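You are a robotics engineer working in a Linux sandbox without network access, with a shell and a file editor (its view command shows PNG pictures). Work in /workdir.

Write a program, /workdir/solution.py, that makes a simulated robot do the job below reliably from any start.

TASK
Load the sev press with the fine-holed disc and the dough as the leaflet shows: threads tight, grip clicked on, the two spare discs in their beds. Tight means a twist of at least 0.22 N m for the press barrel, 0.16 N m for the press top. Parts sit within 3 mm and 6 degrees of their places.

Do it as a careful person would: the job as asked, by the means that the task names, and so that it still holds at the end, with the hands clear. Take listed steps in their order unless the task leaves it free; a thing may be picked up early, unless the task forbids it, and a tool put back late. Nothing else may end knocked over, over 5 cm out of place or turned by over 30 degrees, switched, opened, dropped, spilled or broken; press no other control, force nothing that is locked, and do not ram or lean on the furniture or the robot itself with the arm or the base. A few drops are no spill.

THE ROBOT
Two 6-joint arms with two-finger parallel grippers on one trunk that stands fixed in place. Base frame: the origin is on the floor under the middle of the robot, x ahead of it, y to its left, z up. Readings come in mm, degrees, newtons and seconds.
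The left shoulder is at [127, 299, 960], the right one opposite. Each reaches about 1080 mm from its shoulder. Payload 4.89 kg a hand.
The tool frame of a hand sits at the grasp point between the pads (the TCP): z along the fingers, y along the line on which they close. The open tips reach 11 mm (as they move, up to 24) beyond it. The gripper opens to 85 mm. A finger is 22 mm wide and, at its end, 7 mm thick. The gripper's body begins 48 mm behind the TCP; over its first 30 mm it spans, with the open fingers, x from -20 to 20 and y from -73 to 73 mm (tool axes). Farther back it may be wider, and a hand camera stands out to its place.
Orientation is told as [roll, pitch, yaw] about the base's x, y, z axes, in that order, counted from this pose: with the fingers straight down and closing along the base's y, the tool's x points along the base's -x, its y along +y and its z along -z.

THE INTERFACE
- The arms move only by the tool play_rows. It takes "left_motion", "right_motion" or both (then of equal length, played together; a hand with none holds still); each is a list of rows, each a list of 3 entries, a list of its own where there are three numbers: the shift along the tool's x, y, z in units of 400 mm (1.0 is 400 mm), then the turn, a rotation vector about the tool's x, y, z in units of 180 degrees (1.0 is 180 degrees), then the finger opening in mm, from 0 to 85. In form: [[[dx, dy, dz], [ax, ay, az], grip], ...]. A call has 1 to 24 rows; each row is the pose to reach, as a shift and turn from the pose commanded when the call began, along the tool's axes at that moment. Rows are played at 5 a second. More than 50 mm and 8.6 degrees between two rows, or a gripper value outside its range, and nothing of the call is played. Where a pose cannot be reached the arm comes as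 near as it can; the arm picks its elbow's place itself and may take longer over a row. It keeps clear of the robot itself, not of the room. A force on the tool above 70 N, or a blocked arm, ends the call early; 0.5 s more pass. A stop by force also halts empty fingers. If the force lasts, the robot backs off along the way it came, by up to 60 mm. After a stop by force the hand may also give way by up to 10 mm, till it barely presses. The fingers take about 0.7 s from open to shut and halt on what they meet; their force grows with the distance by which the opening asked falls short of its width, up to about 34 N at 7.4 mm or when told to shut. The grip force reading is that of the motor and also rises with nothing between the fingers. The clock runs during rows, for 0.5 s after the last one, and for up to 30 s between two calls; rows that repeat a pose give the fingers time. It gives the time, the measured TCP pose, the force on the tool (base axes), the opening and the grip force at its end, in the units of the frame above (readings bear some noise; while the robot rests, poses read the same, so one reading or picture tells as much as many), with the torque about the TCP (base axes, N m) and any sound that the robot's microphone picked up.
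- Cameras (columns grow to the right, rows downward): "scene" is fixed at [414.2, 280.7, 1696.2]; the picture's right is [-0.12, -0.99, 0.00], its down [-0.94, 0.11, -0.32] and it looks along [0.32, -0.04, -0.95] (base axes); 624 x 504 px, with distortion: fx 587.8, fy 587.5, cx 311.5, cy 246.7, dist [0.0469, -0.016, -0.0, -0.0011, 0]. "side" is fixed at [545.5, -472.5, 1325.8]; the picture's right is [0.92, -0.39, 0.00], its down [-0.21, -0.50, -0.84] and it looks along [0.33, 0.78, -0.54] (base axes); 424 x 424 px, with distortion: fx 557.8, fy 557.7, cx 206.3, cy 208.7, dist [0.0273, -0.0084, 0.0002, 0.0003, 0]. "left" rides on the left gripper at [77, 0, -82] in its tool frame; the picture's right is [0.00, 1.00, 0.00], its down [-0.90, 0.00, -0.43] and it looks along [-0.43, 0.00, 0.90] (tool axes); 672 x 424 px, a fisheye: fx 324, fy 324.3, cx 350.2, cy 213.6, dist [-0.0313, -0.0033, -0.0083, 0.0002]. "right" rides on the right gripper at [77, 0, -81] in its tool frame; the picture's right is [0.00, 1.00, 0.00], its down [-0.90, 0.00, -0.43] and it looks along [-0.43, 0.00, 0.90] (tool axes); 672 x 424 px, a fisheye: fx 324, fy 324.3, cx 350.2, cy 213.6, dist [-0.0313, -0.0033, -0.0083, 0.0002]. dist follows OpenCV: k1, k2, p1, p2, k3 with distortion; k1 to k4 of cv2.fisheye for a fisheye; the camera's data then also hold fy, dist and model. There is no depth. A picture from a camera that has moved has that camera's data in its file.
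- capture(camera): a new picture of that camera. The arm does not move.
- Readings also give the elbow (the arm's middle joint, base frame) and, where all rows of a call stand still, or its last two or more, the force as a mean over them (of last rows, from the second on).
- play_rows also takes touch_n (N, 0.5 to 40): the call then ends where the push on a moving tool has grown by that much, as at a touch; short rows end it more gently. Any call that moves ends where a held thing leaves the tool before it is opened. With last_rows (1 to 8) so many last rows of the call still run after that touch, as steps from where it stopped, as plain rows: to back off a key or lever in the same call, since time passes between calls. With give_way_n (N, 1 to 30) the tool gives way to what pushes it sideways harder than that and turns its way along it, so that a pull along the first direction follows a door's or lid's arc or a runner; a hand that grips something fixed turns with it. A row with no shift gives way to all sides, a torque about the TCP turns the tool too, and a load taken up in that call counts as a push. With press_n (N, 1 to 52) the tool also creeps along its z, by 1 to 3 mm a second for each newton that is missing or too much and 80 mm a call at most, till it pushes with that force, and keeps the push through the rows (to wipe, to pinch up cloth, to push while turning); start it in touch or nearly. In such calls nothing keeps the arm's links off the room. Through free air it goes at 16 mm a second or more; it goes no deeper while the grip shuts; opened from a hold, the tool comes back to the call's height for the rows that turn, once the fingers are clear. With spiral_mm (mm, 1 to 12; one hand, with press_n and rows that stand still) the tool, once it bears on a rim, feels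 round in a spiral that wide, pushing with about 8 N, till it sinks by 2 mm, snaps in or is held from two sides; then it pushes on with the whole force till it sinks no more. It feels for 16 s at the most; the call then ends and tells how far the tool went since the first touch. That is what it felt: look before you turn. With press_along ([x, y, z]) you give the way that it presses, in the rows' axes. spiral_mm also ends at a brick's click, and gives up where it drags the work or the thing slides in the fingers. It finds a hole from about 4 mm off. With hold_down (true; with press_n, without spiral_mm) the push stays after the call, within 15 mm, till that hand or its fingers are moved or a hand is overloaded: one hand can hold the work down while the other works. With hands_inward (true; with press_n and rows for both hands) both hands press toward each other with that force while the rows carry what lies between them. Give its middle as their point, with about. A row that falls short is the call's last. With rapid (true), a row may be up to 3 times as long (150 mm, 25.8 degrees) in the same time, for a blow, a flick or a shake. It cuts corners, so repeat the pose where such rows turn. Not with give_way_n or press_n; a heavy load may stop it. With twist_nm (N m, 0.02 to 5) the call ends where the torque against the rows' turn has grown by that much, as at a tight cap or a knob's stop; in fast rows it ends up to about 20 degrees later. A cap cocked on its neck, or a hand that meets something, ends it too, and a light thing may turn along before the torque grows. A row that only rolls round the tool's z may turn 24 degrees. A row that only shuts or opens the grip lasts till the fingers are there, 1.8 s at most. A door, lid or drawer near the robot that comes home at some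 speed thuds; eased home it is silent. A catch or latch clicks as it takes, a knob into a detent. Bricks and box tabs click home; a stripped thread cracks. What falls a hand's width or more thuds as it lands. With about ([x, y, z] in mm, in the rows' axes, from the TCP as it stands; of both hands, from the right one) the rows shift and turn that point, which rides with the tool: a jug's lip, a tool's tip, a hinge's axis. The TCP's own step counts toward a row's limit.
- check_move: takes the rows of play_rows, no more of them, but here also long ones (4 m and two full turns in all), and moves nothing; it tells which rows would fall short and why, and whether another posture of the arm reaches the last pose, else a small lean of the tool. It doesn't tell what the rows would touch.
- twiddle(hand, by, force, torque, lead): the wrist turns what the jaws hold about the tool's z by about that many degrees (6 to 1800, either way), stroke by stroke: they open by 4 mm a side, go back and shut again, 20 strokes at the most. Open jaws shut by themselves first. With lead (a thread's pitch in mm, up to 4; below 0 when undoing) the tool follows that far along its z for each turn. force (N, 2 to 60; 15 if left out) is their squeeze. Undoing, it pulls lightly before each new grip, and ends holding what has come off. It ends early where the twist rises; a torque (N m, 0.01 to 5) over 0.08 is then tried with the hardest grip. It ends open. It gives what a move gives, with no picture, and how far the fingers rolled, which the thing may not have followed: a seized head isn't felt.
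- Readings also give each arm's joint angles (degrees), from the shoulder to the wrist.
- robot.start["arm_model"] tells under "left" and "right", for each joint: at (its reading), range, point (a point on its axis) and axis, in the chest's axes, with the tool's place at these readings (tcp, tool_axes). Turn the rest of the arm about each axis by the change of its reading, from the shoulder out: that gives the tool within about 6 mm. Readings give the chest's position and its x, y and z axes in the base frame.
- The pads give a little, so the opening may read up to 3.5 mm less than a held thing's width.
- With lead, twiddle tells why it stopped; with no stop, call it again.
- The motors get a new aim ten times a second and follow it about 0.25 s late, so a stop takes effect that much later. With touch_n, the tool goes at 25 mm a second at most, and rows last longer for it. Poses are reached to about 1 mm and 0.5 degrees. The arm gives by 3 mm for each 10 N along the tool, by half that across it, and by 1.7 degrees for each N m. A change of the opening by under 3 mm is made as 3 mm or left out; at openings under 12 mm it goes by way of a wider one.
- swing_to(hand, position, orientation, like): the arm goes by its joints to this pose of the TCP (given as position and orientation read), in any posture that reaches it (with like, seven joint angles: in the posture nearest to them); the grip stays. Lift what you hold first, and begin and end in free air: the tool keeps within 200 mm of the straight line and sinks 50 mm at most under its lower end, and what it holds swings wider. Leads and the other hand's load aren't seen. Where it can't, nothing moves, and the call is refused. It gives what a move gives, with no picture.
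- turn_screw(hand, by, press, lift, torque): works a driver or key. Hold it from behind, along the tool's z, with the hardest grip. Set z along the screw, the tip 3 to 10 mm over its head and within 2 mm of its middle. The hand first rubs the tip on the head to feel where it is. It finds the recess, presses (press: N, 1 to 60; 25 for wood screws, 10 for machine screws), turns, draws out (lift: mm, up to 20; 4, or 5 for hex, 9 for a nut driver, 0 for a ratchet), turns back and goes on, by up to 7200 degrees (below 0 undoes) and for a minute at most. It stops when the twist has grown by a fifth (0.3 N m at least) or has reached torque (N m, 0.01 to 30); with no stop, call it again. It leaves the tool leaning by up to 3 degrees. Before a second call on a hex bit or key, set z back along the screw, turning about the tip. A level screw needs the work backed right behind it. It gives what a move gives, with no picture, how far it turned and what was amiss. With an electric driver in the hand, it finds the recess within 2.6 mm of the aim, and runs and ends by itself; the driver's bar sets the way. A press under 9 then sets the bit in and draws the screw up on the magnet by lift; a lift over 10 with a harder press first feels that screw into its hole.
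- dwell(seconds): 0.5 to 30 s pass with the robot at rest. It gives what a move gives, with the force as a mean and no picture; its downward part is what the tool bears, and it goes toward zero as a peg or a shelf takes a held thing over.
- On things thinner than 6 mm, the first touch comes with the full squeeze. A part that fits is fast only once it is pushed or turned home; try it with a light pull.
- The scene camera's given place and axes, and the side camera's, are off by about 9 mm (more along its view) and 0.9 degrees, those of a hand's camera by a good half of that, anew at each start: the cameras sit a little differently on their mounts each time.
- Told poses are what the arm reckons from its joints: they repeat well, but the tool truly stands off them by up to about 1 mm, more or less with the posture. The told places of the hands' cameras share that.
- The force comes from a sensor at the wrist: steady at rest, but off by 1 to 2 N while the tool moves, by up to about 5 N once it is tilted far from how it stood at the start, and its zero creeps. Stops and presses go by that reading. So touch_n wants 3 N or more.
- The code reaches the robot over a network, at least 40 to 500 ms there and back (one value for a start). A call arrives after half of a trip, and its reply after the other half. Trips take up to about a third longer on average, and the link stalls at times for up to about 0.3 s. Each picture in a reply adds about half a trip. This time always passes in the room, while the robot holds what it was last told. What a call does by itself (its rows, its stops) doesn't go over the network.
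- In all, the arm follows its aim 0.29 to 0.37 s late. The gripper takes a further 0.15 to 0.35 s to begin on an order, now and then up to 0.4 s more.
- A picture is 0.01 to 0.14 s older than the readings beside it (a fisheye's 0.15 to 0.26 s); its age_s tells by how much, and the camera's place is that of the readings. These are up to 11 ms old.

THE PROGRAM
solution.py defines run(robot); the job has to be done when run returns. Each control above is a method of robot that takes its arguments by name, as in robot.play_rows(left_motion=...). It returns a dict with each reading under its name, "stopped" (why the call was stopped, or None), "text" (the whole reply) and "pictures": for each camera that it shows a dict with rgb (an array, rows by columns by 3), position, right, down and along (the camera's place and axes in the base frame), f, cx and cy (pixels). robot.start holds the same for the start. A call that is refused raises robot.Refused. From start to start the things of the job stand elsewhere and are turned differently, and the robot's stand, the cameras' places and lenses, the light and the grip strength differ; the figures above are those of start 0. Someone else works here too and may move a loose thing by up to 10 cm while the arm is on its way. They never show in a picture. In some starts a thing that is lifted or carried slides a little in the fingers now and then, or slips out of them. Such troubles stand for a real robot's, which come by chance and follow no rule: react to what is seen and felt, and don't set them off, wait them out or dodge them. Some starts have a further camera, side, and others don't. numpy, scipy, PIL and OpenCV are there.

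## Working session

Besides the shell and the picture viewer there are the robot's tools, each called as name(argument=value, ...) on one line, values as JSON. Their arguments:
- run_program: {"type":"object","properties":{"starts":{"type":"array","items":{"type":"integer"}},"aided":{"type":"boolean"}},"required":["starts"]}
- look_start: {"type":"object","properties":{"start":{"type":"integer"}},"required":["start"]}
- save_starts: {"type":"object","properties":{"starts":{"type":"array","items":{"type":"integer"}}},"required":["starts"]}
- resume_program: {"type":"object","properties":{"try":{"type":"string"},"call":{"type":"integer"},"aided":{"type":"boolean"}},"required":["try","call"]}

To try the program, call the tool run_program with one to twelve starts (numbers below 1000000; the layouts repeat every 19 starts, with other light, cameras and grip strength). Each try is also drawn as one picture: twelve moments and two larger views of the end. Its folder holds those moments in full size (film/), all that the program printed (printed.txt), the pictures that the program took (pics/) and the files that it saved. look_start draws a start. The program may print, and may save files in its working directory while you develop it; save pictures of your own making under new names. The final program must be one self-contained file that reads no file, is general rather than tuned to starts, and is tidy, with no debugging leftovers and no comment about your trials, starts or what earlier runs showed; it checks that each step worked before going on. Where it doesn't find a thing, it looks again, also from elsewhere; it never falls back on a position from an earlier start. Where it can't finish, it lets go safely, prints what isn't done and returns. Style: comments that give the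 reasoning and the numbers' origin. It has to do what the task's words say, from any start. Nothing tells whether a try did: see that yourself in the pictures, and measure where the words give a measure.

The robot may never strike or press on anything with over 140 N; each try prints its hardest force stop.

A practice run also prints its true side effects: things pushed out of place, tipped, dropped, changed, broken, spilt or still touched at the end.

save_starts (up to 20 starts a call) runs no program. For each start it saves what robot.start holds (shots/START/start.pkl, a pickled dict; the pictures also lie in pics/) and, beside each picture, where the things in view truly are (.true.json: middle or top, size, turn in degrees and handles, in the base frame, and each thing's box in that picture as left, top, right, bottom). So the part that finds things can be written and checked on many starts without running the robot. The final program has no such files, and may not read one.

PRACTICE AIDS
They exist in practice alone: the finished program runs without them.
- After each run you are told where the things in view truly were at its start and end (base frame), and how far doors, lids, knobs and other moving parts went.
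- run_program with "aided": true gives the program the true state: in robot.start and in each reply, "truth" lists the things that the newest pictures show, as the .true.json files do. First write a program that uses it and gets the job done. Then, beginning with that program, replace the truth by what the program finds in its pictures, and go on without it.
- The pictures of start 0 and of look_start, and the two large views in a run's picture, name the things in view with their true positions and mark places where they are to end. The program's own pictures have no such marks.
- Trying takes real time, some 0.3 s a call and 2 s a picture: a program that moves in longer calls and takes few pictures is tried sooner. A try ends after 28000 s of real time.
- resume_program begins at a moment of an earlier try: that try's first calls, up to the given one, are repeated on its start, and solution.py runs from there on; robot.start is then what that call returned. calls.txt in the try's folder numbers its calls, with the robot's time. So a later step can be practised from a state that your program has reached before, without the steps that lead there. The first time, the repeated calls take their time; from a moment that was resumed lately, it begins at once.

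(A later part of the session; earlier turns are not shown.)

```bash
cd /workdir && cat src/g_work.py
```

```text
# ---------------------------------------------------------------- taking, carrying and fitting

# How a part is held: the jaws' reading, the height on the part's axis that comes between the pads,
# and how far the tips reach past that point.
Hold = namedtuple("Hold", "width height past")
HOLDS = {"ring": Hold(56.3, 14.5, 4),  # by its round neck, clear of the six-sided foot
         "barrel": Hold(49.5, 90, 15),  # any deeper, and its rim would meet the knuckles
         "dough": Hold(33, 48, 10),
         "plunger": Hold(12, 97, 12),
         "top": Hold(57.3, 12, 2.5),  # barely, since the rod comes up through it towards the palm
         "grip": Hold(41.6, 25, 10),
         **{disc.name: Hold(48.8, 1.2, 3.2) for disc in DISCS.values()}}
LYING_HOLDS = {"barrel": Hold(49.5, 66, 8), "dough": Hold(33, 38, 8),
               "plunger": Hold(12, 62, 7), "grip": Hold(41.6, 25, 8)}
Grasp = namedtuple("Grasp", "hold yaw lean flipped")

# Places for the TCP from which the camera sees the table's working area, 300 mm above it.
VIEWPOINTS = [((700, 400), 0, 0), ((700, 100), 0, 0), ((870, 130), 0, 10), ((880, 400), 0, 5)]
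OTHER_VIEWPOINTS = [((790, 440), -70, -10), ((780, 230), -70, -5), ((760, 100), 70, -5), ((760, 440), 70, 0)]
# Where a part that has caught on a rim is tried next; the seats have about 0.9 mm of play.
FEELING_OFFSETS = np.vstack([np.zeros(3), circle(1.0, 0, corners=6), circle(2.0, 0, corners=12)])


def end_for_end(part, pose):
    """A part whose ends are alike, described with the other end as its underside."""
    return pose @ Pose(np.vstack(part.solids)[:, 2].max() * UP, turn(vec(180, 0, 0)))


def jaw_gap(hold):
    """The opening with which the jaws go round a part; the dough is 7 mm wider than it reads."""
    return hold.width + (14 if hold.width > 40 else 24)


def quarter_heading(pose):
    return np.degrees(np.arctan2(pose.R[1, 2], pose.R[0, 2]))


class Worker:
    """The left hand's skills."""

    def __init__(self, robot):
        self.hand, self.scene = Hand(robot, "left"), Scene()
        self.loose = [*DISCS.values(), RING, BARREL, DOUGH, PLUNGER, TOP, GRIP]
        self.held = None  # the part in the hand
        self.in_hand = self.taken_from = None  # its pose in the tool's axes, and where it stood

    # ---- moving and looking

    def travel(self, goal):
        hand = self.hand
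        load = self.in_hand.of(np.vstack(self.held.solids)) if self.held else None
        stopped = hand.play(self.scene.route(hand.pose, goal, max(hand.width, hand.opening), load))
        if stopped or norm(hand.pose.p - goal.p) > 8:
            raise Trouble(f"the hand did not arrive ({stopped})")

    def look_at(self, point, yaw, height=45.0):
        """A picture with the open hand at least so high over the point, and higher if things are in the way."""
        tool = within_reach(Pose(point + height * UP, tool_axes(yaw)))
        while self.scene.clearance(tool, 85, self.scene.obstacles()) < 18:
            tool = within_reach(tool.raised(8))
        self.hand.opening = 85
        self.travel(tool)
        return self.hand.look()

    def overview(self, viewpoints, height=300.0):
        views = []
        for (x, y), yaw, lean in viewpoints:
            self.travel(within_reach(Pose(vec(x, y, self.scene.table + height), tool_axes(yaw, lean))))
            self.hand.opening = 85
            views.append(self.hand.look())
        return views

    def survey(self, part):
        """Looks the table over for the loose parts; from other sides too, if this one is missing."""
        for viewpoints in (VIEWPOINTS, OTHER_VIEWPOINTS):
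            self.scene.update(self.overview(viewpoints), self.loose)
            if part.name in self.scene.poses:
                return
        raise Trouble(f"the {part.name} is not to be seen")

    def calibrate(self):
        """Fits the stand and the camera's mount together. Views with the hand turned both ways show the
        mount's shift; views from two heights show its tilt. The high ones also tell where it is safe to
        go low."""
        self.hand.mount[:6] = 0
        far = self.overview(VIEWPOINTS)
        try:
            stand = find_stand(far)
        except Trouble:
            far = self.overview(OTHER_VIEWPOINTS)
            stand = find_stand(far)
        x, y, _ = stand.p
        views = self.overview([((x, y + 17), 90, 0), ((x - 40, y), 0, 20), ((x, y - 17), -90, 0)], 200)
        stand, match = fit(far + views, STAND, stand, SHIFT_SPIN, (10, 8, 6, 4, 3, 2), calibrate=True)
        if match < 0.75:
            raise Trouble("the views of the stand disagree")
        self.scene.table = stand.p[2]
        self.scene.note(STAND, stand)
        self.scene.update(far, [*self.loose, LEAFLET])
        views += [self.look_at(stand.p + STAND_HEIGHT * UP, yaw, 55) for yaw in (-90, 0, 90)]
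        # The stand's outer edges are rounded; its recesses are sharp.
        stand, match = fit(views, STAND._replace(solids=[]), stand, SHIFT_SPIN, (6, 4, 3, 2, 2, 2), calibrate=True)
        if match < 0.7:
            raise Trouble("the views of the stand disagree")
        self.scene.shift_table(stand.p[2] - self.scene.table)
        self.scene.note(STAND, stand)

    # ---- taking a part

    def tool_for(self, part, pose, grasp):
        """The tool's pose for a grasp. Over a lying part the yaw counts from its axis."""
        hold, lean, yaw = grasp.hold, np.radians(grasp.lean), grasp.yaw
        if is_lying(pose):
            yaw = wrap(yaw + quarter_heading(pose))
        point = (end_for_end(part, pose) if grasp.flipped else pose).of((0, 0, hold.height))
        corner = hold.past * np.cos(lean) + 11 * abs(np.sin(lean))  # of a tip, below that point
        if not is_lying(pose):
            point[2] += corner - hold.past
        point[2] = max(point[2], self.scene.table + 0.5 + corner)
        axes = tool_axes(yaw, grasp.lean)
        return Pose(point - (tip_reach(hold.width) - hold.past) * axes[:, 2], axes)

    def plan(self, part, grasps, targets, rise, receivers=()):
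        """The least awkward pair of a grasp and one of the (penalty, pose) at which the part may end."""
        pose, opening = self.scene.poses[part.name], jaw_gap(grasps[0].hold)
        round_part, round_target = self.scene.obstacles([part]), self.scene.obstacles([part, *receivers])
        tools = [self.tool_for(part, pose, grasp) for grasp in grasps]
        costs = [self.scene.cost(tool, opening, round_part, 45) for tool in tools]
        least, best = np.inf, None
        for index in np.argsort(costs):
            if costs[index] + 8 >= least:  # no pose costs less than 8
                break
            grasp = grasps[index]
            tool_on_part = (end_for_end(part, pose) if grasp.flipped else pose).inverse() @ tools[index]
            for penalty, target in targets:
                total = costs[index] + penalty + self.scene.cost(target @ tool_on_part, opening, round_target, rise)
                if total < least:
                    least, best = total, (grasp, target)
        if best is None:
            raise Trouble(f"there is no room to take the {part.name}")
        return best

    def take(self, part, grasp):
        """Looks at the part from just above, since it may have been moved, and then grips it."""
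        hand, pose = self.hand, self.scene.poses[part.name]
        tool = self.tool_for(part, pose, grasp)
        hover = tool.at_height(self.scene.points[part.name][:, 2].max() + 42)
        while self.scene.clearance(within_reach(hover), 85, self.scene.obstacles()) < 8:
            hover = hover.raised(8)
        hand.opening = 85
        self.travel(within_reach(hover))
        view = hand.look()
        pose, match = locate([view], part, pose)
        if is_disc(part):
            read, pose, likeness = read_disc(view, pose)
            match = match if read is part and likeness > 0.4 else 0.0
        if match < LEAST_MATCH:
            self.scene.poses.pop(part.name)
            raise Trouble(f"the {part.name} is not where it was")
        self.scene.note(part, pose)
        tool = self.tool_for(part, pose, grasp)
        hand.opening = jaw_gap(grasp.hold)
        hand.move(within_reach(tool.at_height(hand.pose.p[2])), step=2)
        if hand.move(tool.raised(4), step=5, touch_n=5):
            raise Trouble(f"the hand met something over the {part.name}")
        hand.settle(tool)
        self.grip(part, grasp.hold)
        self.taken_from = end_for_end(part, pose) if grasp.flipped else pose
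        in_hand = hand.pose.inverse() @ self.taken_from
        self.in_hand = in_hand.shifted(in_hand.of((0, 0, grasp.hold.height)) * (0, -1, 0))  # the jaws centre it
        self.held = part
        self.scene.forget(part)
        if hand.move(hand.pose.raised(12), step=5):
            raise Trouble(f"the {part.name} did not come up")

    def grip(self, part, hold):
        hand = self.hand
        if part is DOUGH:  # it weighs under 1 N and dents from 7 N on; each mm adds about 2 N
            for opening in hold.width + vec(0.5, -0.5, -1.5):
                hand.open_to(opening + 5)  # the jaws make no change under 3 mm
                hand.open_to(opening)
                if hand.squeeze > 3.3:
                    break
        else:
            hand.open_to(hold.width - 9)  # 7.4 mm short gives the full force
        if abs(hand.width - hold.width) > 3.5 or hand.squeeze < 2:
            raise Trouble(f"the jaws missed the {part.name}")

    def fetch(self, part, seat, rise, receivers):
        """Takes the part in a way that suits its seat. Gives the seat, turned as the part will be."""
        if part.name not in self.scene.poses:
            self.survey(part)
        if is_lying(self.scene.poses[part.name]):
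            self.stand_up(part)
        leans = (0,) if is_disc(part) else (0, 10, 20, 30)  # leaning lengthens the reach by 4 mm a degree
        grasps = [Grasp(HOLDS[part.name], yaw, lean, False) for yaw in range(-150, 151, 10) for lean in leans]
        targets = [(0, seat.spun(angle)) for angle in range(0, 360, part.period or 20)]
        grasp, target = self.plan(part, grasps, targets, rise, receivers)
        self.take(part, grasp)
        return target

    def stand_up(self, part):
        """Takes a lying part with the hand leaning one way and sets it on end by leaning the other way."""
        here = middle(part, self.scene.poses[part.name])
        # A part may lie over the table's edge. What is between the things on it is table for sure.
        hull = cv2.convexHull(np.array([p.mean(0)[:2] for name, p in self.scene.points.items()
                                        if name in self.scene.poses], np.float32))
        others = self.scene.obstacles([part])
        others = others[others[:, 2] < self.scene.table + 50, :2]
        spots = GRID[::10, ::10, :2].reshape(-1, 2)
        spots = [spot for spot in spots[np.argsort(norm(spots - here[:2]))]
                 if cv2.pointPolygonTest(hull, tuple(spot), True) > 8 and norm(others - spot).min() > 42]
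        targets = [(0.05 * norm(spot - here[:2]), upright((*spot, self.scene.table), yaw))
                   for spot in spots[:24:4] for yaw in range(0, 360, 30)]
        grasps = [Grasp(LYING_HOLDS[part.name], yaw, lean, flipped) for yaw in (0, 180)
                  for lean in (-55, -45, -30, 30) for flipped in {False, LYING_TILT[part.name] == 90}]
        grasp, target = self.plan(part, grasps, targets, 60)
        self.take(part, grasp)
        tool = self.carry(target, 22)
        self.hand.move(tool.raised(5), step=5)
        if not self.hand.lower_to(tool.p[2] - 6):
            raise Trouble(f"the {part.name} found no table under it")
        self.scene.note(part, upright((*(self.hand.pose @ self.in_hand).p[:2], self.scene.table)))
        self.release(jaw_gap(grasp.hold))

    # ---- putting it in

    def carry(self, target, height):
        """Brings the held part over its target and looks whether it has slid in the jaws. Gives the
        tool's pose that puts it at the target."""
        hand, part = self.hand, self.held
        self.travel(within_reach(target.raised(height) @ self.in_hand.inverse()))
        if hand.squeeze < 1.5 or part is not DOUGH and hand.width < hand.opening + 3:
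            raise Trouble(f"the {part.name} has slipped out")
        self.check_hold(hand.look())
        return target @ self.in_hand.inverse()

    def check_hold(self, view):
        hand, part = self.hand, self.held
        believed = hand.pose @ self.in_hand
        freedoms = np.vstack([np.c_[hand.pose.R.T, np.zeros((3, 3))], np.r_[0, 0, 0, hand.pose.R[:, 1]]])
        seen, match = fit([view], part, believed, freedoms, (3, 2, 2))
        return believed, seen, match

    def insert(self, tool, depth):
        """Lowers the held part into a seat of that depth, till the tool is at this pose. Where it catches
        on the rim, it is lifted and tried a little aside: rubbing would drag the light stand along."""
        hand = self.hand
        for offset in FEELING_OFFSETS:
            hand.settle(tool.raised(depth + 3).shifted(offset), self.in_hand.p)
            met = hand.lower_to(tool.p[2] - 3)
            if hand.pose.p[2] - tool.p[2] < depth / 2:
                return met
            hand.move(hand.pose.raised(3))
        raise Trouble(f"the {self.held.name} does not go in")

    def release(self, opening):
        self.hand.open_to(opening)
        self.held = None

    def let_go(self):
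        """After trouble: puts what is still held back where it stood, and opens the jaws."""
        hand, part = self.hand, self.held
        if part and hand.squeeze > 1.5 and (part is DOUGH or hand.width > hand.opening + 3):
            tool = self.taken_from @ self.in_hand.inverse()
            with contextlib.suppress(Trouble):
                self.travel(within_reach(tool.raised(22)))
            hand.lower_to(tool.p[2] - 3, step=2)
            self.scene.note(part, self.taken_from)
        self.release(hand.width + 12)

    def screw_on(self, part, pose, torque):
        """Turns a part that rests on its thread clockwise till it is tight. Gives how far it sank."""
        hand, hold, sunk = self.hand, HOLDS[part.name], 0.0
        tool = self.tool_for(part, pose, Grasp(hold, 150, 0, False))
        hand.opening = jaw_gap(hold)
        self.travel(within_reach(tool.at_height(hand.pose.p[2])))
        for _ in range(8):  # three turns seat it, and it may take one more to catch the thread
            hand.move(tool.at_height(hand.pose.p[2]), step=8)
            hand.settle(tool.raised(-sunk))
            self.grip(part, hold)
            height = hand.pose.p[2]
            # The thread runs at 0.04 N m; a regrip alone changes the reading by up to 0.1.
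            seated = hand.move(hand.pose.spun(-250), sweep=6, press_n=5, twist_nm=0.14)
            sunk += height - hand.pose.p[2]
            tight = seated and self.tighten(torque)
            hand.open_to(jaw_gap(hold))
            if tight:
                return sunk
        raise Trouble(f"the {part.name} does not tighten")

    def tighten(self, torque):
        """Turns on in small steps and reads the torque at rest. It climbs slowly over the last 25
        degrees of a thread, then by 0.1 N m a degree."""
        hand = self.hand
        while hand.torque[2] < torque and hand.pose.yaw > -155:
            angle = -4 if hand.torque[2] < 0.18 else -2
            hand.play([hand.pose.spun(angle / 2)] + [hand.pose.spun(angle)] * 2)
        return hand.torque[2] >= torque

    def feel_top(self, point):
        """Sets the shut fingertips on what should end at this point. Gives the height at which they meet it."""
        hand, reach = self.hand, tip_reach(0)
        tools = [Pose(point - reach * axes[:, 2], axes) for axes in (tool_axes(0, lean) for lean in (0, 3, 6))]
        tool = next((t for t in tools if stretch(t.raised(10)) < FULL_STRETCH), tools[-1])
        self.travel(within_reach(tool.raised(32)))
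        hand.open_to(0)
        hand.settle(within_reach(tool.raised(20)))
        if not hand.move(tool.raised(-8), step=1.5, touch_n=3):
            raise Trouble("the fingers met nothing")
        return hand.pose.p[2] - tool.p[2] + point[2]
```

```bash
cd /workdir && cat src/h_job.py dev/trace.py dev/lib.py
```

```text
# ---------------------------------------------------------------- the job

# Heights above the ring's underside. Each thread first bears 6 mm (three turns) short of its seat.
THREAD_TRAVEL = 6.0
BARREL_SEAT = LIP_HEIGHT + DISC_HEIGHT
BARREL_RIM = BARREL_SEAT + BARREL_HEIGHT
PLUNGER_SEAT = BARREL_SEAT + DOUGH_HEIGHT
ROD_TIP = PLUNGER_SEAT + PLUNGER_HEIGHT
TOP_SKIRT, GRIP_SOCKET = 11.0, 12.5  # how far each goes over what it is put on
# Twice what counts as tight (0.22 and 0.16 N m), since the reading includes friction elsewhere.
BARREL_TORQUE, TOP_TORQUE = 0.5, 0.38
PRESS = [STAND, RING, BARREL, PLUNGER, TOP, GRIP]


class Job(Worker):
    """The leaflet's steps. Each raises Trouble unless it has seen or felt that it worked."""

    def in_press(self, height):
        return self.scene.poses["ring"].raised(height)

    def fitted(self, part, pose):
        self.loose = [other for other in self.loose if other is not part]
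        self.scene.note(part, pose)

    def built(self):
        return [part for part in PRESS if all(part is not other for other in self.loose)]

    def inspect(self, point):
        """Two close views from unlike sides, beginning with the nearer."""
        return [self.look_at(point, yaw) for yaw in sorted((-60, 60), key=lambda a: abs(a - self.hand.pose.yaw))]

    def lay_disc(self, disc, seat, rim):
        """The jaws don't fit in a seat with the disc, so they stop on the rim and let it down from there."""
        hand = self.hand
        target = self.fetch(disc, seat.at_height(rim + 2), 30, self.built())
        tool = self.carry(target, 25).at_height(rim + tip_reach(hand.width))
        hand.settle(tool.raised(4), self.in_hand.p)
        hand.lower_to(tool.p[2] - 3, step=0.7)
        hand.settle(tool.at_height(hand.pose.p[2] + 0.8), self.in_hand.p)
        self.release(hand.width + 7)

    def stow_disc(self, kind):
        disc, stand = DISCS[kind], self.scene.poses["stand"]
        bed = stand @ upright((BED_X[kind], 0, STAND_HEIGHT - BED_DEPTH))
        self.lay_disc(disc, bed, stand.p[2] + STAND_HEIGHT)
        pose, match = fit(self.inspect(bed.p + 10 * UP), disc, bed, SLIDE)
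        if match < 0.4 or norm(pose.p - bed.p) > 2.2:
            raise Trouble(f"the {disc.name} is not in its bed")
        self.fitted(disc, pose)

    def seat_ring(self):
        pocket = self.scene.poses["stand"] @ upright((POCKET_X, 0, STAND_HEIGHT - POCKET_DEPTH))
        target = self.fetch(RING, pocket, 35, self.built())
        self.insert(self.carry(target, 30), POCKET_DEPTH)
        self.release(self.hand.width + 10)
        pose, match = fit(self.inspect(pocket.p + RING_HEIGHT * UP), RING, pocket, SLIDE_SPIN)
        if match < 0.5 or norm(pose.p - pocket.p) > 3:
            raise Trouble("the ring is not in its pocket")
        self.fitted(RING, pose)

    def load_disc(self):
        disc, seat = DISCS["fine-holed"], self.in_press(LIP_HEIGHT)
        self.lay_disc(disc, seat, self.in_press(RING_HEIGHT).p[2])
        views = self.inspect(self.in_press(RING_HEIGHT).p)
        self.fitted(disc, seat)

    def set_barrel(self):
        bearing = BARREL_SEAT + THREAD_TRAVEL
        target = self.fetch(BARREL, self.in_press(bearing), 35, self.built())
        self.insert(self.carry(target, 30), RING_HEIGHT - bearing)
        self.fitted(BARREL, upright((self.hand.pose @ self.in_hand).p))
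        self.release(jaw_gap(HOLDS["barrel"]))

    def follow_press(self, part, height, top):
        """Finds the press's axis anew by its uppermost part, which should be at this height."""
        pose, match = fit(self.inspect(self.in_press(top).p), part, self.in_press(height), SLIDE)
        if match < 0.55:
            raise Trouble(f"the {part.name} is not in its place")
        self.scene.note(RING, self.scene.poses["ring"].shifted(pose.p - self.in_press(height).p))
        self.scene.note(part, pose)

    def screw_barrel(self):
        sunk = self.screw_on(BARREL, self.scene.poses["barrel"], BARREL_TORQUE)
        self.follow_press(BARREL, BARREL_SEAT, BARREL_RIM)

    def load_dough(self):
        hand, hold = self.hand, HOLDS["dough"]
        # The rim would wedge the tips shut on the dough, so they stop 4 mm above it.
        depth = hold.height - hold.past - 7
        target = self.fetch(DOUGH, self.in_press(BARREL_RIM - depth), depth + 20, self.built())
        self.insert(self.carry(target, depth + 20), depth)
        self.release(50)
        self.fitted(DOUGH, self.in_press(BARREL_SEAT))
        self.follow_press(BARREL, BARREL_SEAT, BARREL_RIM)

    def load_plunger(self):
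        hand = self.hand
        target = self.fetch(PLUNGER, self.in_press(BARREL_RIM - 2), 22, self.built())
        tool = self.carry(target, 22)
        self.insert(tool, 2.4)  # below the bore's chamfer it is a push fit
        hand.lower_to(tool.p[2] + 2 - (BARREL_RIM - PLUNGER_SEAT) - 2, force=25, step=3)
        self.fitted(PLUNGER, self.in_press(PLUNGER_SEAT))
        self.release(40)

    def seat_plunger(self):
        hand, tip = self.hand, self.in_press(ROD_TIP).p
        goal = hand.pose.p[2] * 0 + tip[2] - self.feel_top(tip) + hand.pose.p[2]
        for _ in range(8):
            if hand.pose.p[2] < goal + 1:
                break
            hand.lower_to(goal - 1, force=30, step=2)
        else:
            raise Trouble("the plunger does not go down to the dough")
        hand.move(hand.pose.raised(20), step=5)
        self.follow_press(BARREL, BARREL_SEAT, ROD_TIP - 15)

    def set_top(self):
        bearing = BARREL_RIM - TOP_SKIRT + THREAD_TRAVEL
        to_tip = ROD_TIP - bearing
        target = self.fetch(TOP, self.in_press(bearing), to_tip + 16, self.built())
        tool = self.carry(target, to_tip + 16)
        self.insert(tool.raised(to_tip - TOP_SKIRT - 10), 10)
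        self.hand.lower_to(tool.p[2] + 9, step=4)
        self.insert(tool, TOP_SKIRT - THREAD_TRAVEL)
        self.fitted(TOP, upright((self.hand.pose @ self.in_hand).p))
        self.release(jaw_gap(HOLDS["top"]))

    def screw_top(self):
        sunk = self.screw_on(TOP, self.scene.poses["top"], TOP_TORQUE)
        self.follow_press(TOP._replace(recesses=()), BARREL_RIM - TOP_SKIRT, ROD_TIP - 15)

    def set_grip(self):
        target = self.fetch(GRIP, self.in_press(ROD_TIP - GRIP_SOCKET), GRIP_SOCKET + 16, self.built())
        self.insert(self.carry(target, GRIP_SOCKET + 16), GRIP_SOCKET)
        self.fitted(GRIP, target)
        self.release(jaw_gap(HOLDS["grip"]))

    def click_grip(self):
        hand = self.hand
        self.feel_top(self.in_press(ROD_TIP - GRIP_SOCKET + GRIP_HEIGHT).p)
        for force in range(10, 53, 6):  # no harder than it takes, since the dough bears it
            hand.play([hand.pose] * 8, press_n=force)
            if hand.reply.get("heard"):
                break
        else:
            raise Trouble("the grip does not click")
        hand.move(hand.pose.raised(25), step=5)
        self.inspect(self.in_press(ROD_TIP + 25).p)

    def steps(self):
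        return [("finding the stand", self.calibrate),
                ("star disc into its bed", lambda: self.stow_disc("star")),
                ("slotted disc into its bed", lambda: self.stow_disc("slotted")),
                ("ring into the stand", self.seat_ring),
                ("fine-holed disc into the ring", self.load_disc),
                ("barrel into the ring", self.set_barrel),
                ("barrel screwed tight", self.screw_barrel),
                ("dough into the barrel", self.load_dough),
                ("plunger into the barrel", self.load_plunger),
                ("plunger down on the dough", self.seat_plunger),
                ("top over the rod", self.set_top),
                ("top screwed tight", self.screw_top),
                ("grip onto the rod", self.set_grip),
                ("grip clicked on", self.click_grip)]

    def attempt(self, name, step):
        for _ in range(4):
            try:
                step()
                return True
            except (Trouble, self.hand.robot.Refused) as trouble:
                print(f"{name}: {trouble}")
                self.let_go()
        return False


def run(robot):
    right = Hand(robot, "right")
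    right.move(Pose(vec(480, -330, 1080), tool_axes(0)), step=40)  # beside its shoulder, out of the way
    job = Job(robot)
    steps = job.steps()
    while steps and job.attempt(*steps[0]):
        steps.pop(0)
    with contextlib.suppress(Trouble):
        job.travel(Pose(vec(600, 400, job.scene.table + 300), tool_axes(0)))
    print("Not done: " + "; ".join(name for name, _ in steps) if steps else "The sev press is loaded.")


# ======== development tracer (not part of the final program)
import pickle,traceback,sys,time
np.set_printoptions(precision=1,suppress=True,linewidth=250)
LOG=open('log.txt','w'); _print=print
def log(*a): _print(*a,file=LOG,flush=True)
def print(*a): log('PRINT',*a); _print(*[str(x)[:150] for x in a])
TN={'ring':'six-sided ring','barrel':'press barrel','dough':'potato dough roll','top':'press top','grip':'wooden palm grip','stand':'sev press stand'}
def fmt(x):
    if isinstance(x,Pose): return '<%s y%.1f t%.1f>'%(x.p,x.yaw,x.tilt)
    if isinstance(x,Part): return x.name
    if isinstance(x,Grasp): return 'G(%d,%d,%d)'%(x.yaw,x.lean,x.flipped)
    if isinstance(x,(float,np.floating)): return '%.2f'%x
    if isinstance(x,tuple): return '('+' '.join(map(fmt,x))+')'
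    if isinstance(x,list): return '[%d]'%len(x)
    if isinstance(x,(View,Worker,Scene,Hand)) or callable(x): return ''
    return str(x)
class Spy:
    def __init__(s,robot):
        s._r=robot; s.start=robot.start; s.Refused=robot.Refused; s.D=[]; s.last=robot.start; s.n=0; s.T={}
    def __getattr__(s,k):
        def f(**kw):
            r=getattr(s._r,k)(**kw); s.n+=1
            fr=sys._getframe(1); names=[]
            while fr and len(names)<7: names.append(fr.f_code.co_name); fr=fr.f_back
            who='<'.join([n for n in names if n not in('play','move','w','<lambda>','attempt')][:2])
            if k=='capture':
                T={t['name']:t for t in r.get('truth') or []}
                pic=dict(r['pictures'][kw['camera']]); pic['png']=cv2.imencode('.png',np.asarray(pic.pop('rgb'),np.uint8))[1]
                J=JOB[0]
                s.D.append(dict(n=s.n,who=who,cam=kw['camera'],pic=pic,read={a:b for a,b in s.last.items() if a.startswith('left')},truth=T,mount=J.hand.mount.copy(),held=J.held and J.held.name,in_hand=J.in_hand and tuple(J.in_hand),poses={a:tuple(b) for a,b in J.scene.poses.items()},step=STEP[0]))
                log('[%d] capture #%d'%(s.n,len(s.D)-1),who)
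                for n,t in T.items():
                    o=s.T.get(n)
                    if 'shirt' not in n and o and (norm(vec(*o['centre'])-t['centre'])>1.8 or abs(o['tilt']-t['tilt'])>1): log('      TRUE',n,t['centre'],t['yaw'],t['tilt'],t['foot_top_z']); s.T[n]=t
                    s.T.setdefault(n,t)
            elif 'left_position' in r:
                s.last=r
                log('[%d]'%s.n,who,vec(*r['left_position']),vec(*r['left_orientation']),'F',vec(*r['left_ft_force']),'T',r['left_wrist_torque'][2],'w',r['left_grip_width'],r['left_grip_force'],('HEARD '+str(r['heard'])) if r.get('heard') else '',('touch' if 'changed by as much' in r['stopped'] else 'STOP '+r['stopped']) if r.get('stopped') else '')
            return r
        return f
JOB=[None]; STEP=['']; QUIET=[0]
def traced(f,name,quiet=False):
    def w(*a,**k):
        if a and isinstance(a[0],Worker): JOB[0]=a[0]
        if name=='attempt': STEP[0]=a[1]; log('=====',a[1],'t=%.0f'%a[0].hand.reply['time'])
        t=time.process_time(); QUIET[0]+=quiet
        try: r=f(*a,**k)
        finally: QUIET[0]-=quiet
        if not QUIET[0] and name!='attempt': log('   >',name,' '.join(fmt(x) for x in a if not(isinstance(x,np.ndarray) and x.ndim>1)),'->',fmt(r),'%.1fs'%(time.process_time()-t))
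        if name=='update':
            for n,p in a[0].poses.items(): log('        ',n,fmt(p))
        if name=='calibrate': log('   mount',a[0].hand.mount.round(2).tolist())
        return r
    return w
for _c,_ns in ((Job,'attempt calibrate plan check_hold insert screw_on feel_top'),):
    for _n in _ns.split():
        if hasattr(_c,_n): setattr(_c,_n,traced(getattr(_c,_n),_n,_n=='check_hold'))
Scene.update=traced(Scene.update,'update',True)
for _n,_q in (('fit',0),('locate',1),('find_stand',1),('read_disc',0)): globals()[_n]=traced(globals()[_n],_n,_q)
_run=run
def run(robot):
    robot=Spy(robot)
    try: _run(robot)
    except Exception: log(traceback.format_exc()); _print(traceback.format_exc()[-700:])
    pickle.dump(robot.D,open('D.pkl','wb'))
import glob,pickle,sys,json
for f in sorted(glob.glob('/workdir/src/[a-y]_*.py')): exec(compile(open(f).read(),f,'exec'))
np.set_printoptions(precision=2,suppress=True,linewidth=170)
def overlay(view,items,centre=None,half=80,size=400):
    c=view.project(items[0][1].of(np.vstack(items[0][0].solids or [r[0] for r in items[0][0].recesses]).mean(0)) if centre is None else centre); s=size/(2*half)
    M=np.array([[s,0,size/2-s*c[0]],[0,s,size/2-s*c[1]]])
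    im=cv2.warpAffine((view.rgb*(.6+.4*view.usable[...,None]))[...,::-1].astype(np.uint8),M,(size,size),flags=cv2.INTER_CUBIC)
    for (part,pose),col in zip(items,itertools.cycle([(255,0,0),(0,0,255),(0,160,0)])):
        for u in view.project(view.outline(part,pose,4)[0]): cv2.circle(im,tuple(np.round((M@[*u,1])*16).astype(int)),16,col,-1,cv2.LINE_AA,4)
    return im[::-1,::-1].copy()
def sheet(name,ims,c=4):
    ims=list(ims)
    while len(ims)%c: ims.append(np.zeros_like(ims[0]))
    cv2.imwrite(name,np.vstack([np.hstack(ims[i:i+c]) for i in range(0,len(ims),c)]))
def toolof(d):
    r=d['read']; return Pose(vec(*r['left_position']),Rotation.from_euler('xyz',r['left_orientation'],degrees=True).as_matrix()@FINGERS_DOWN)
def mount0(D): return np.r_[np.zeros(6),np.mean([toolof(d).of(CAMERA_PLACE)-d['pic']['position'] for d in D if d['cam']=='left'],0)]
def mkview(d,mount):
    if d['cam']!='left': return View(d['pic'],np.zeros(9))
    tool=toolof(d); v=View(d['pic'],mount)
    for b in hand_boxes(d['read']['left_grip_width']): v.hide(tool.of(list(itertools.product(*b.T))))
    return v
def tpose(t):
    if t['tilt']>45:
        R=turn(t['yaw']*UP)@turn(vec(0,90,0)); return Pose(vec(*t['centre'])-52.5*R[:,2],R)
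    return upright([*t['centre'][:2],t['foot_top_z'][0]],t['yaw'])
def load(run): return pickle.load(open(glob.glob(f'/workdir/runs/{run}*/D.pkl')[0],'rb'))
def shapefit(sets,make,x,fr=SLIDE_SPIN):
    def cost(x):
        part=make(*x); r=[]
        for vs,g in sets:
            p,m=fit(vs,part,g,fr,(2,2))
            for v in vs:
                X,n=v.outline(part,p); u=v.project(X); mi,h=v.nearest_edges(u,n,2.5); k=(sample(v.usable,u[None])[0]>.99); r+=list(np.where(h>5,mi,2)[k])
        return np.mean(np.log1p((np.array(r)/.5)**2))
    x=np.array(x,float); best=cost(x); b0=best
    for st in (.8,.4,.2,.1):
        for _ in range(3):
            for i in range(len(x)):
                for s in (st,-st):
                    y=x.copy(); y[i]+=s; c=cost(y)
                    if c<best: best,x=c,y; break
    print(x,round(b0,3),round(best,3)); return x
def loadk(k): return pickle.load(open(glob.glob(f'/workdir/runs/01[78]_start{k}/D.pkl')[0],'rb'))
def alltruth(D):
    T={}
    for d in D: T.update(d['truth'])
    return T
```

run_program(starts=[24,20,27], aided=true)

```text
start 24: the program ran to its end; ended at 794 s after 458 calls; force stops 0; side effects: sev dough broken; picture: runs/019_start24/film.png
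truly, at the start (base frame, mm): sev press stand middle [864.0, 233.0, 754.0], turned -100.0 degrees; six-sided ring middle [727.0, 374.0, 749.0], turned -38.0 degrees; fine-holed disc middle [750.0, 190.0, 761.0], turned -90.0 degrees; potato dough roll middle [972.0, 155.0, 770.0], turned 102.0 degrees; plunger middle [925.0, 431.0, 795.0], turned 21.0 degrees; star disc middle [749.0, 112.0, 761.0], turned -90.0 degrees; slotted disc middle [750.0, 268.0, 761.0], turned -90.0 degrees; press barrel middle [723.0, 462.0, 792.0], turned 166.0 degrees; press top middle [820.0, 403.0, 753.0], turned 97.0 degrees; wooden palm grip middle [812.0, 41.0, 759.0], turned -86.0 degrees
truly, at the end (base frame, mm): sev press stand middle [864.0, 233.0, 754.0], turned -100.0 degrees; six-sided ring middle [875.0, 293.0, 770.0], turned -44.0 degrees; fine-holed disc middle [874.0, 293.0, 766.0], turned -77.0 degrees; potato dough roll middle [876.0, 293.0, 791.0], turned 92.0 degrees; plunger middle [875.0, 293.0, 870.0], turned 25.0 degrees; star disc middle [863.0, 227.0, 765.0], turned -100.0 degrees; slotted disc middle [850.0, 166.0, 767.0], turned -100.0 degrees; press barrel middle [875.0, 293.0, 820.0], turned 151.0 degrees; press top middle [875.0, 293.0, 874.0], turned 111.0 degrees; wooden palm grip middle [875.0, 293.0, 930.0], turned -87.0 degrees; disc board middle [750.0, 190.0, 750.0], turned -90.0 degrees
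dough into the barrel: the dough is not where it was
The sev press is loaded.

start 20: the program ran to its end; ended at 756 s after 426 calls; force stops 0; side effects: none; picture: runs/019_start20/film.png
truly, at the start (base frame, mm): sev press stand middle [831.0, 295.0, 754.0], turned -91.0 degrees; six-sided ring middle [684.0, 351.0, 749.0], turned -124.0 degrees; fine-holed disc middle [694.0, 161.0, 761.0], turned -90.0 degrees; potato dough roll middle [763.0, 103.0, 770.0], turned 13.0 degrees; plunger middle [928.0, 373.0, 795.0], turned -52.0 degrees; star disc middle [694.0, 83.0, 761.0], turned -90.0 degrees; slotted disc middle [694.0, 239.0, 761.0], turned -90.0 degrees; press barrel middle [788.0, 496.0, 765.0], turned -9.0 degrees; press top middle [896.0, 483.0, 753.0], turned 111.0 degrees; wooden palm grip middle [615.0, 108.0, 759.0], turned 126.0 degrees; folded blue t-shirt middle [825.0, -128.0, 771.0], turned -89.0 degrees; folded blue t-shirt middle [823.0, -125.0, 750.0], turned -91.0 degrees; disc board middle [694.0, 161.0, 750.0], turned -90.0 degrees
truly, at the end (base frame, mm): sev press stand middle [831.0, 295.0, 754.0], turned -91.0 degrees; six-sided ring middle [832.0, 356.0, 770.0], turned -95.0 degrees; fine-holed disc middle [832.0, 356.0, 766.0], turned -16.0 degrees; potato dough roll middle [833.0, 356.0, 797.0], turned 18.0 degrees; plunger middle [832.0, 356.0, 882.0], turned -45.0 degrees; star disc middle [830.0, 288.0, 765.0], turned -91.0 degrees; slotted disc middle [830.0, 227.0, 765.0], turned -91.0 degrees; press barrel middle [832.0, 356.0, 820.0], turned 175.0 degrees; press top middle [832.0, 356.0, 874.0], turned 114.0 degrees; wooden palm grip middle [832.0, 356.0, 943.0], turned 136.0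 degrees; disc board middle [694.0, 161.0, 750.0], turned -90.0 degrees
The sev press is loaded.

start 27: the program ran to its end; ended at 174 s after 90 calls; force stops 0; side effects: none; picture: runs/019_start27/film.png
truly, at the start (base frame, mm): sev press stand middle [812.0, 225.0, 754.0], turned -100.0 degrees; six-sided ring middle [716.0, 443.0, 749.0], turned 10.0 degrees; fine-holed disc middle [689.0, 213.0, 761.0], turned -80.0 degrees; potato dough roll middle [756.0, 44.0, 770.0], turned 19.0 degrees; plunger middle [917.0, 410.0, 795.0], turned 60.0 degrees; star disc middle [702.0, 137.0, 761.0], turned -80.0 degrees; slotted disc middle [675.0, 290.0, 761.0], turned -80.0 degrees; press barrel middle [930.0, 260.0, 765.0], turned 70.0 degrees; press top middle [810.0, 409.0, 753.0], turned -175.0 degrees; wooden palm grip middle [658.0, -7.0, 759.0], turned -165.0 degrees; disc board middle [689.0, 213.0, 750.0], turned -80.0 degrees; steel saucer middle [857.0, 50.0, 745.0], turned 180.0 degrees; folded blue t-shirt middle [825.0, -178.0, 771.0], turned -89.0 degrees; folded blue t-shirt middle [823.0, -175.0, 750.0], turned -91.0 degrees
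truly, at the end (base frame, mm): sev press stand middle [812.0, 225.0, 754.0], turned -100.0 degrees; six-sided ring middle [716.0, 443.0, 749.0], turned 10.0 degrees; fine-holed disc middle [689.0, 213.0, 761.0], turned -80.0 degrees; potato dough roll middle [756.0, 44.0, 770.0], turned 19.0 degrees; plunger middle [917.0, 410.0, 795.0], turned 60.0 degrees; star disc middle [702.0, 137.0, 761.0], turned -80.0 degrees; slotted disc middle [675.0, 290.0, 761.0], turned -80.0 degrees; press barrel middle [930.0, 260.0, 765.0], turned 70.0 degrees; press top middle [810.0, 409.0, 753.0], turned -175.0 degrees; wooden palm grip middle [658.0, -7.0, 759.0], turned -165.0 degrees; disc board middle [689.0, 213.0, 750.0], turned -80.0 degrees
finding the stand: the views of the stand disagree
finding the stand: the views of the stand disagree
finding the stand: the views of the stand disagree
finding the stand: the views of the stand disagree
Not done: finding the stand; star disc into its bed; slotted disc into its bed; ring into the stand; fine-holed disc into the ring; barrel into the ri
```

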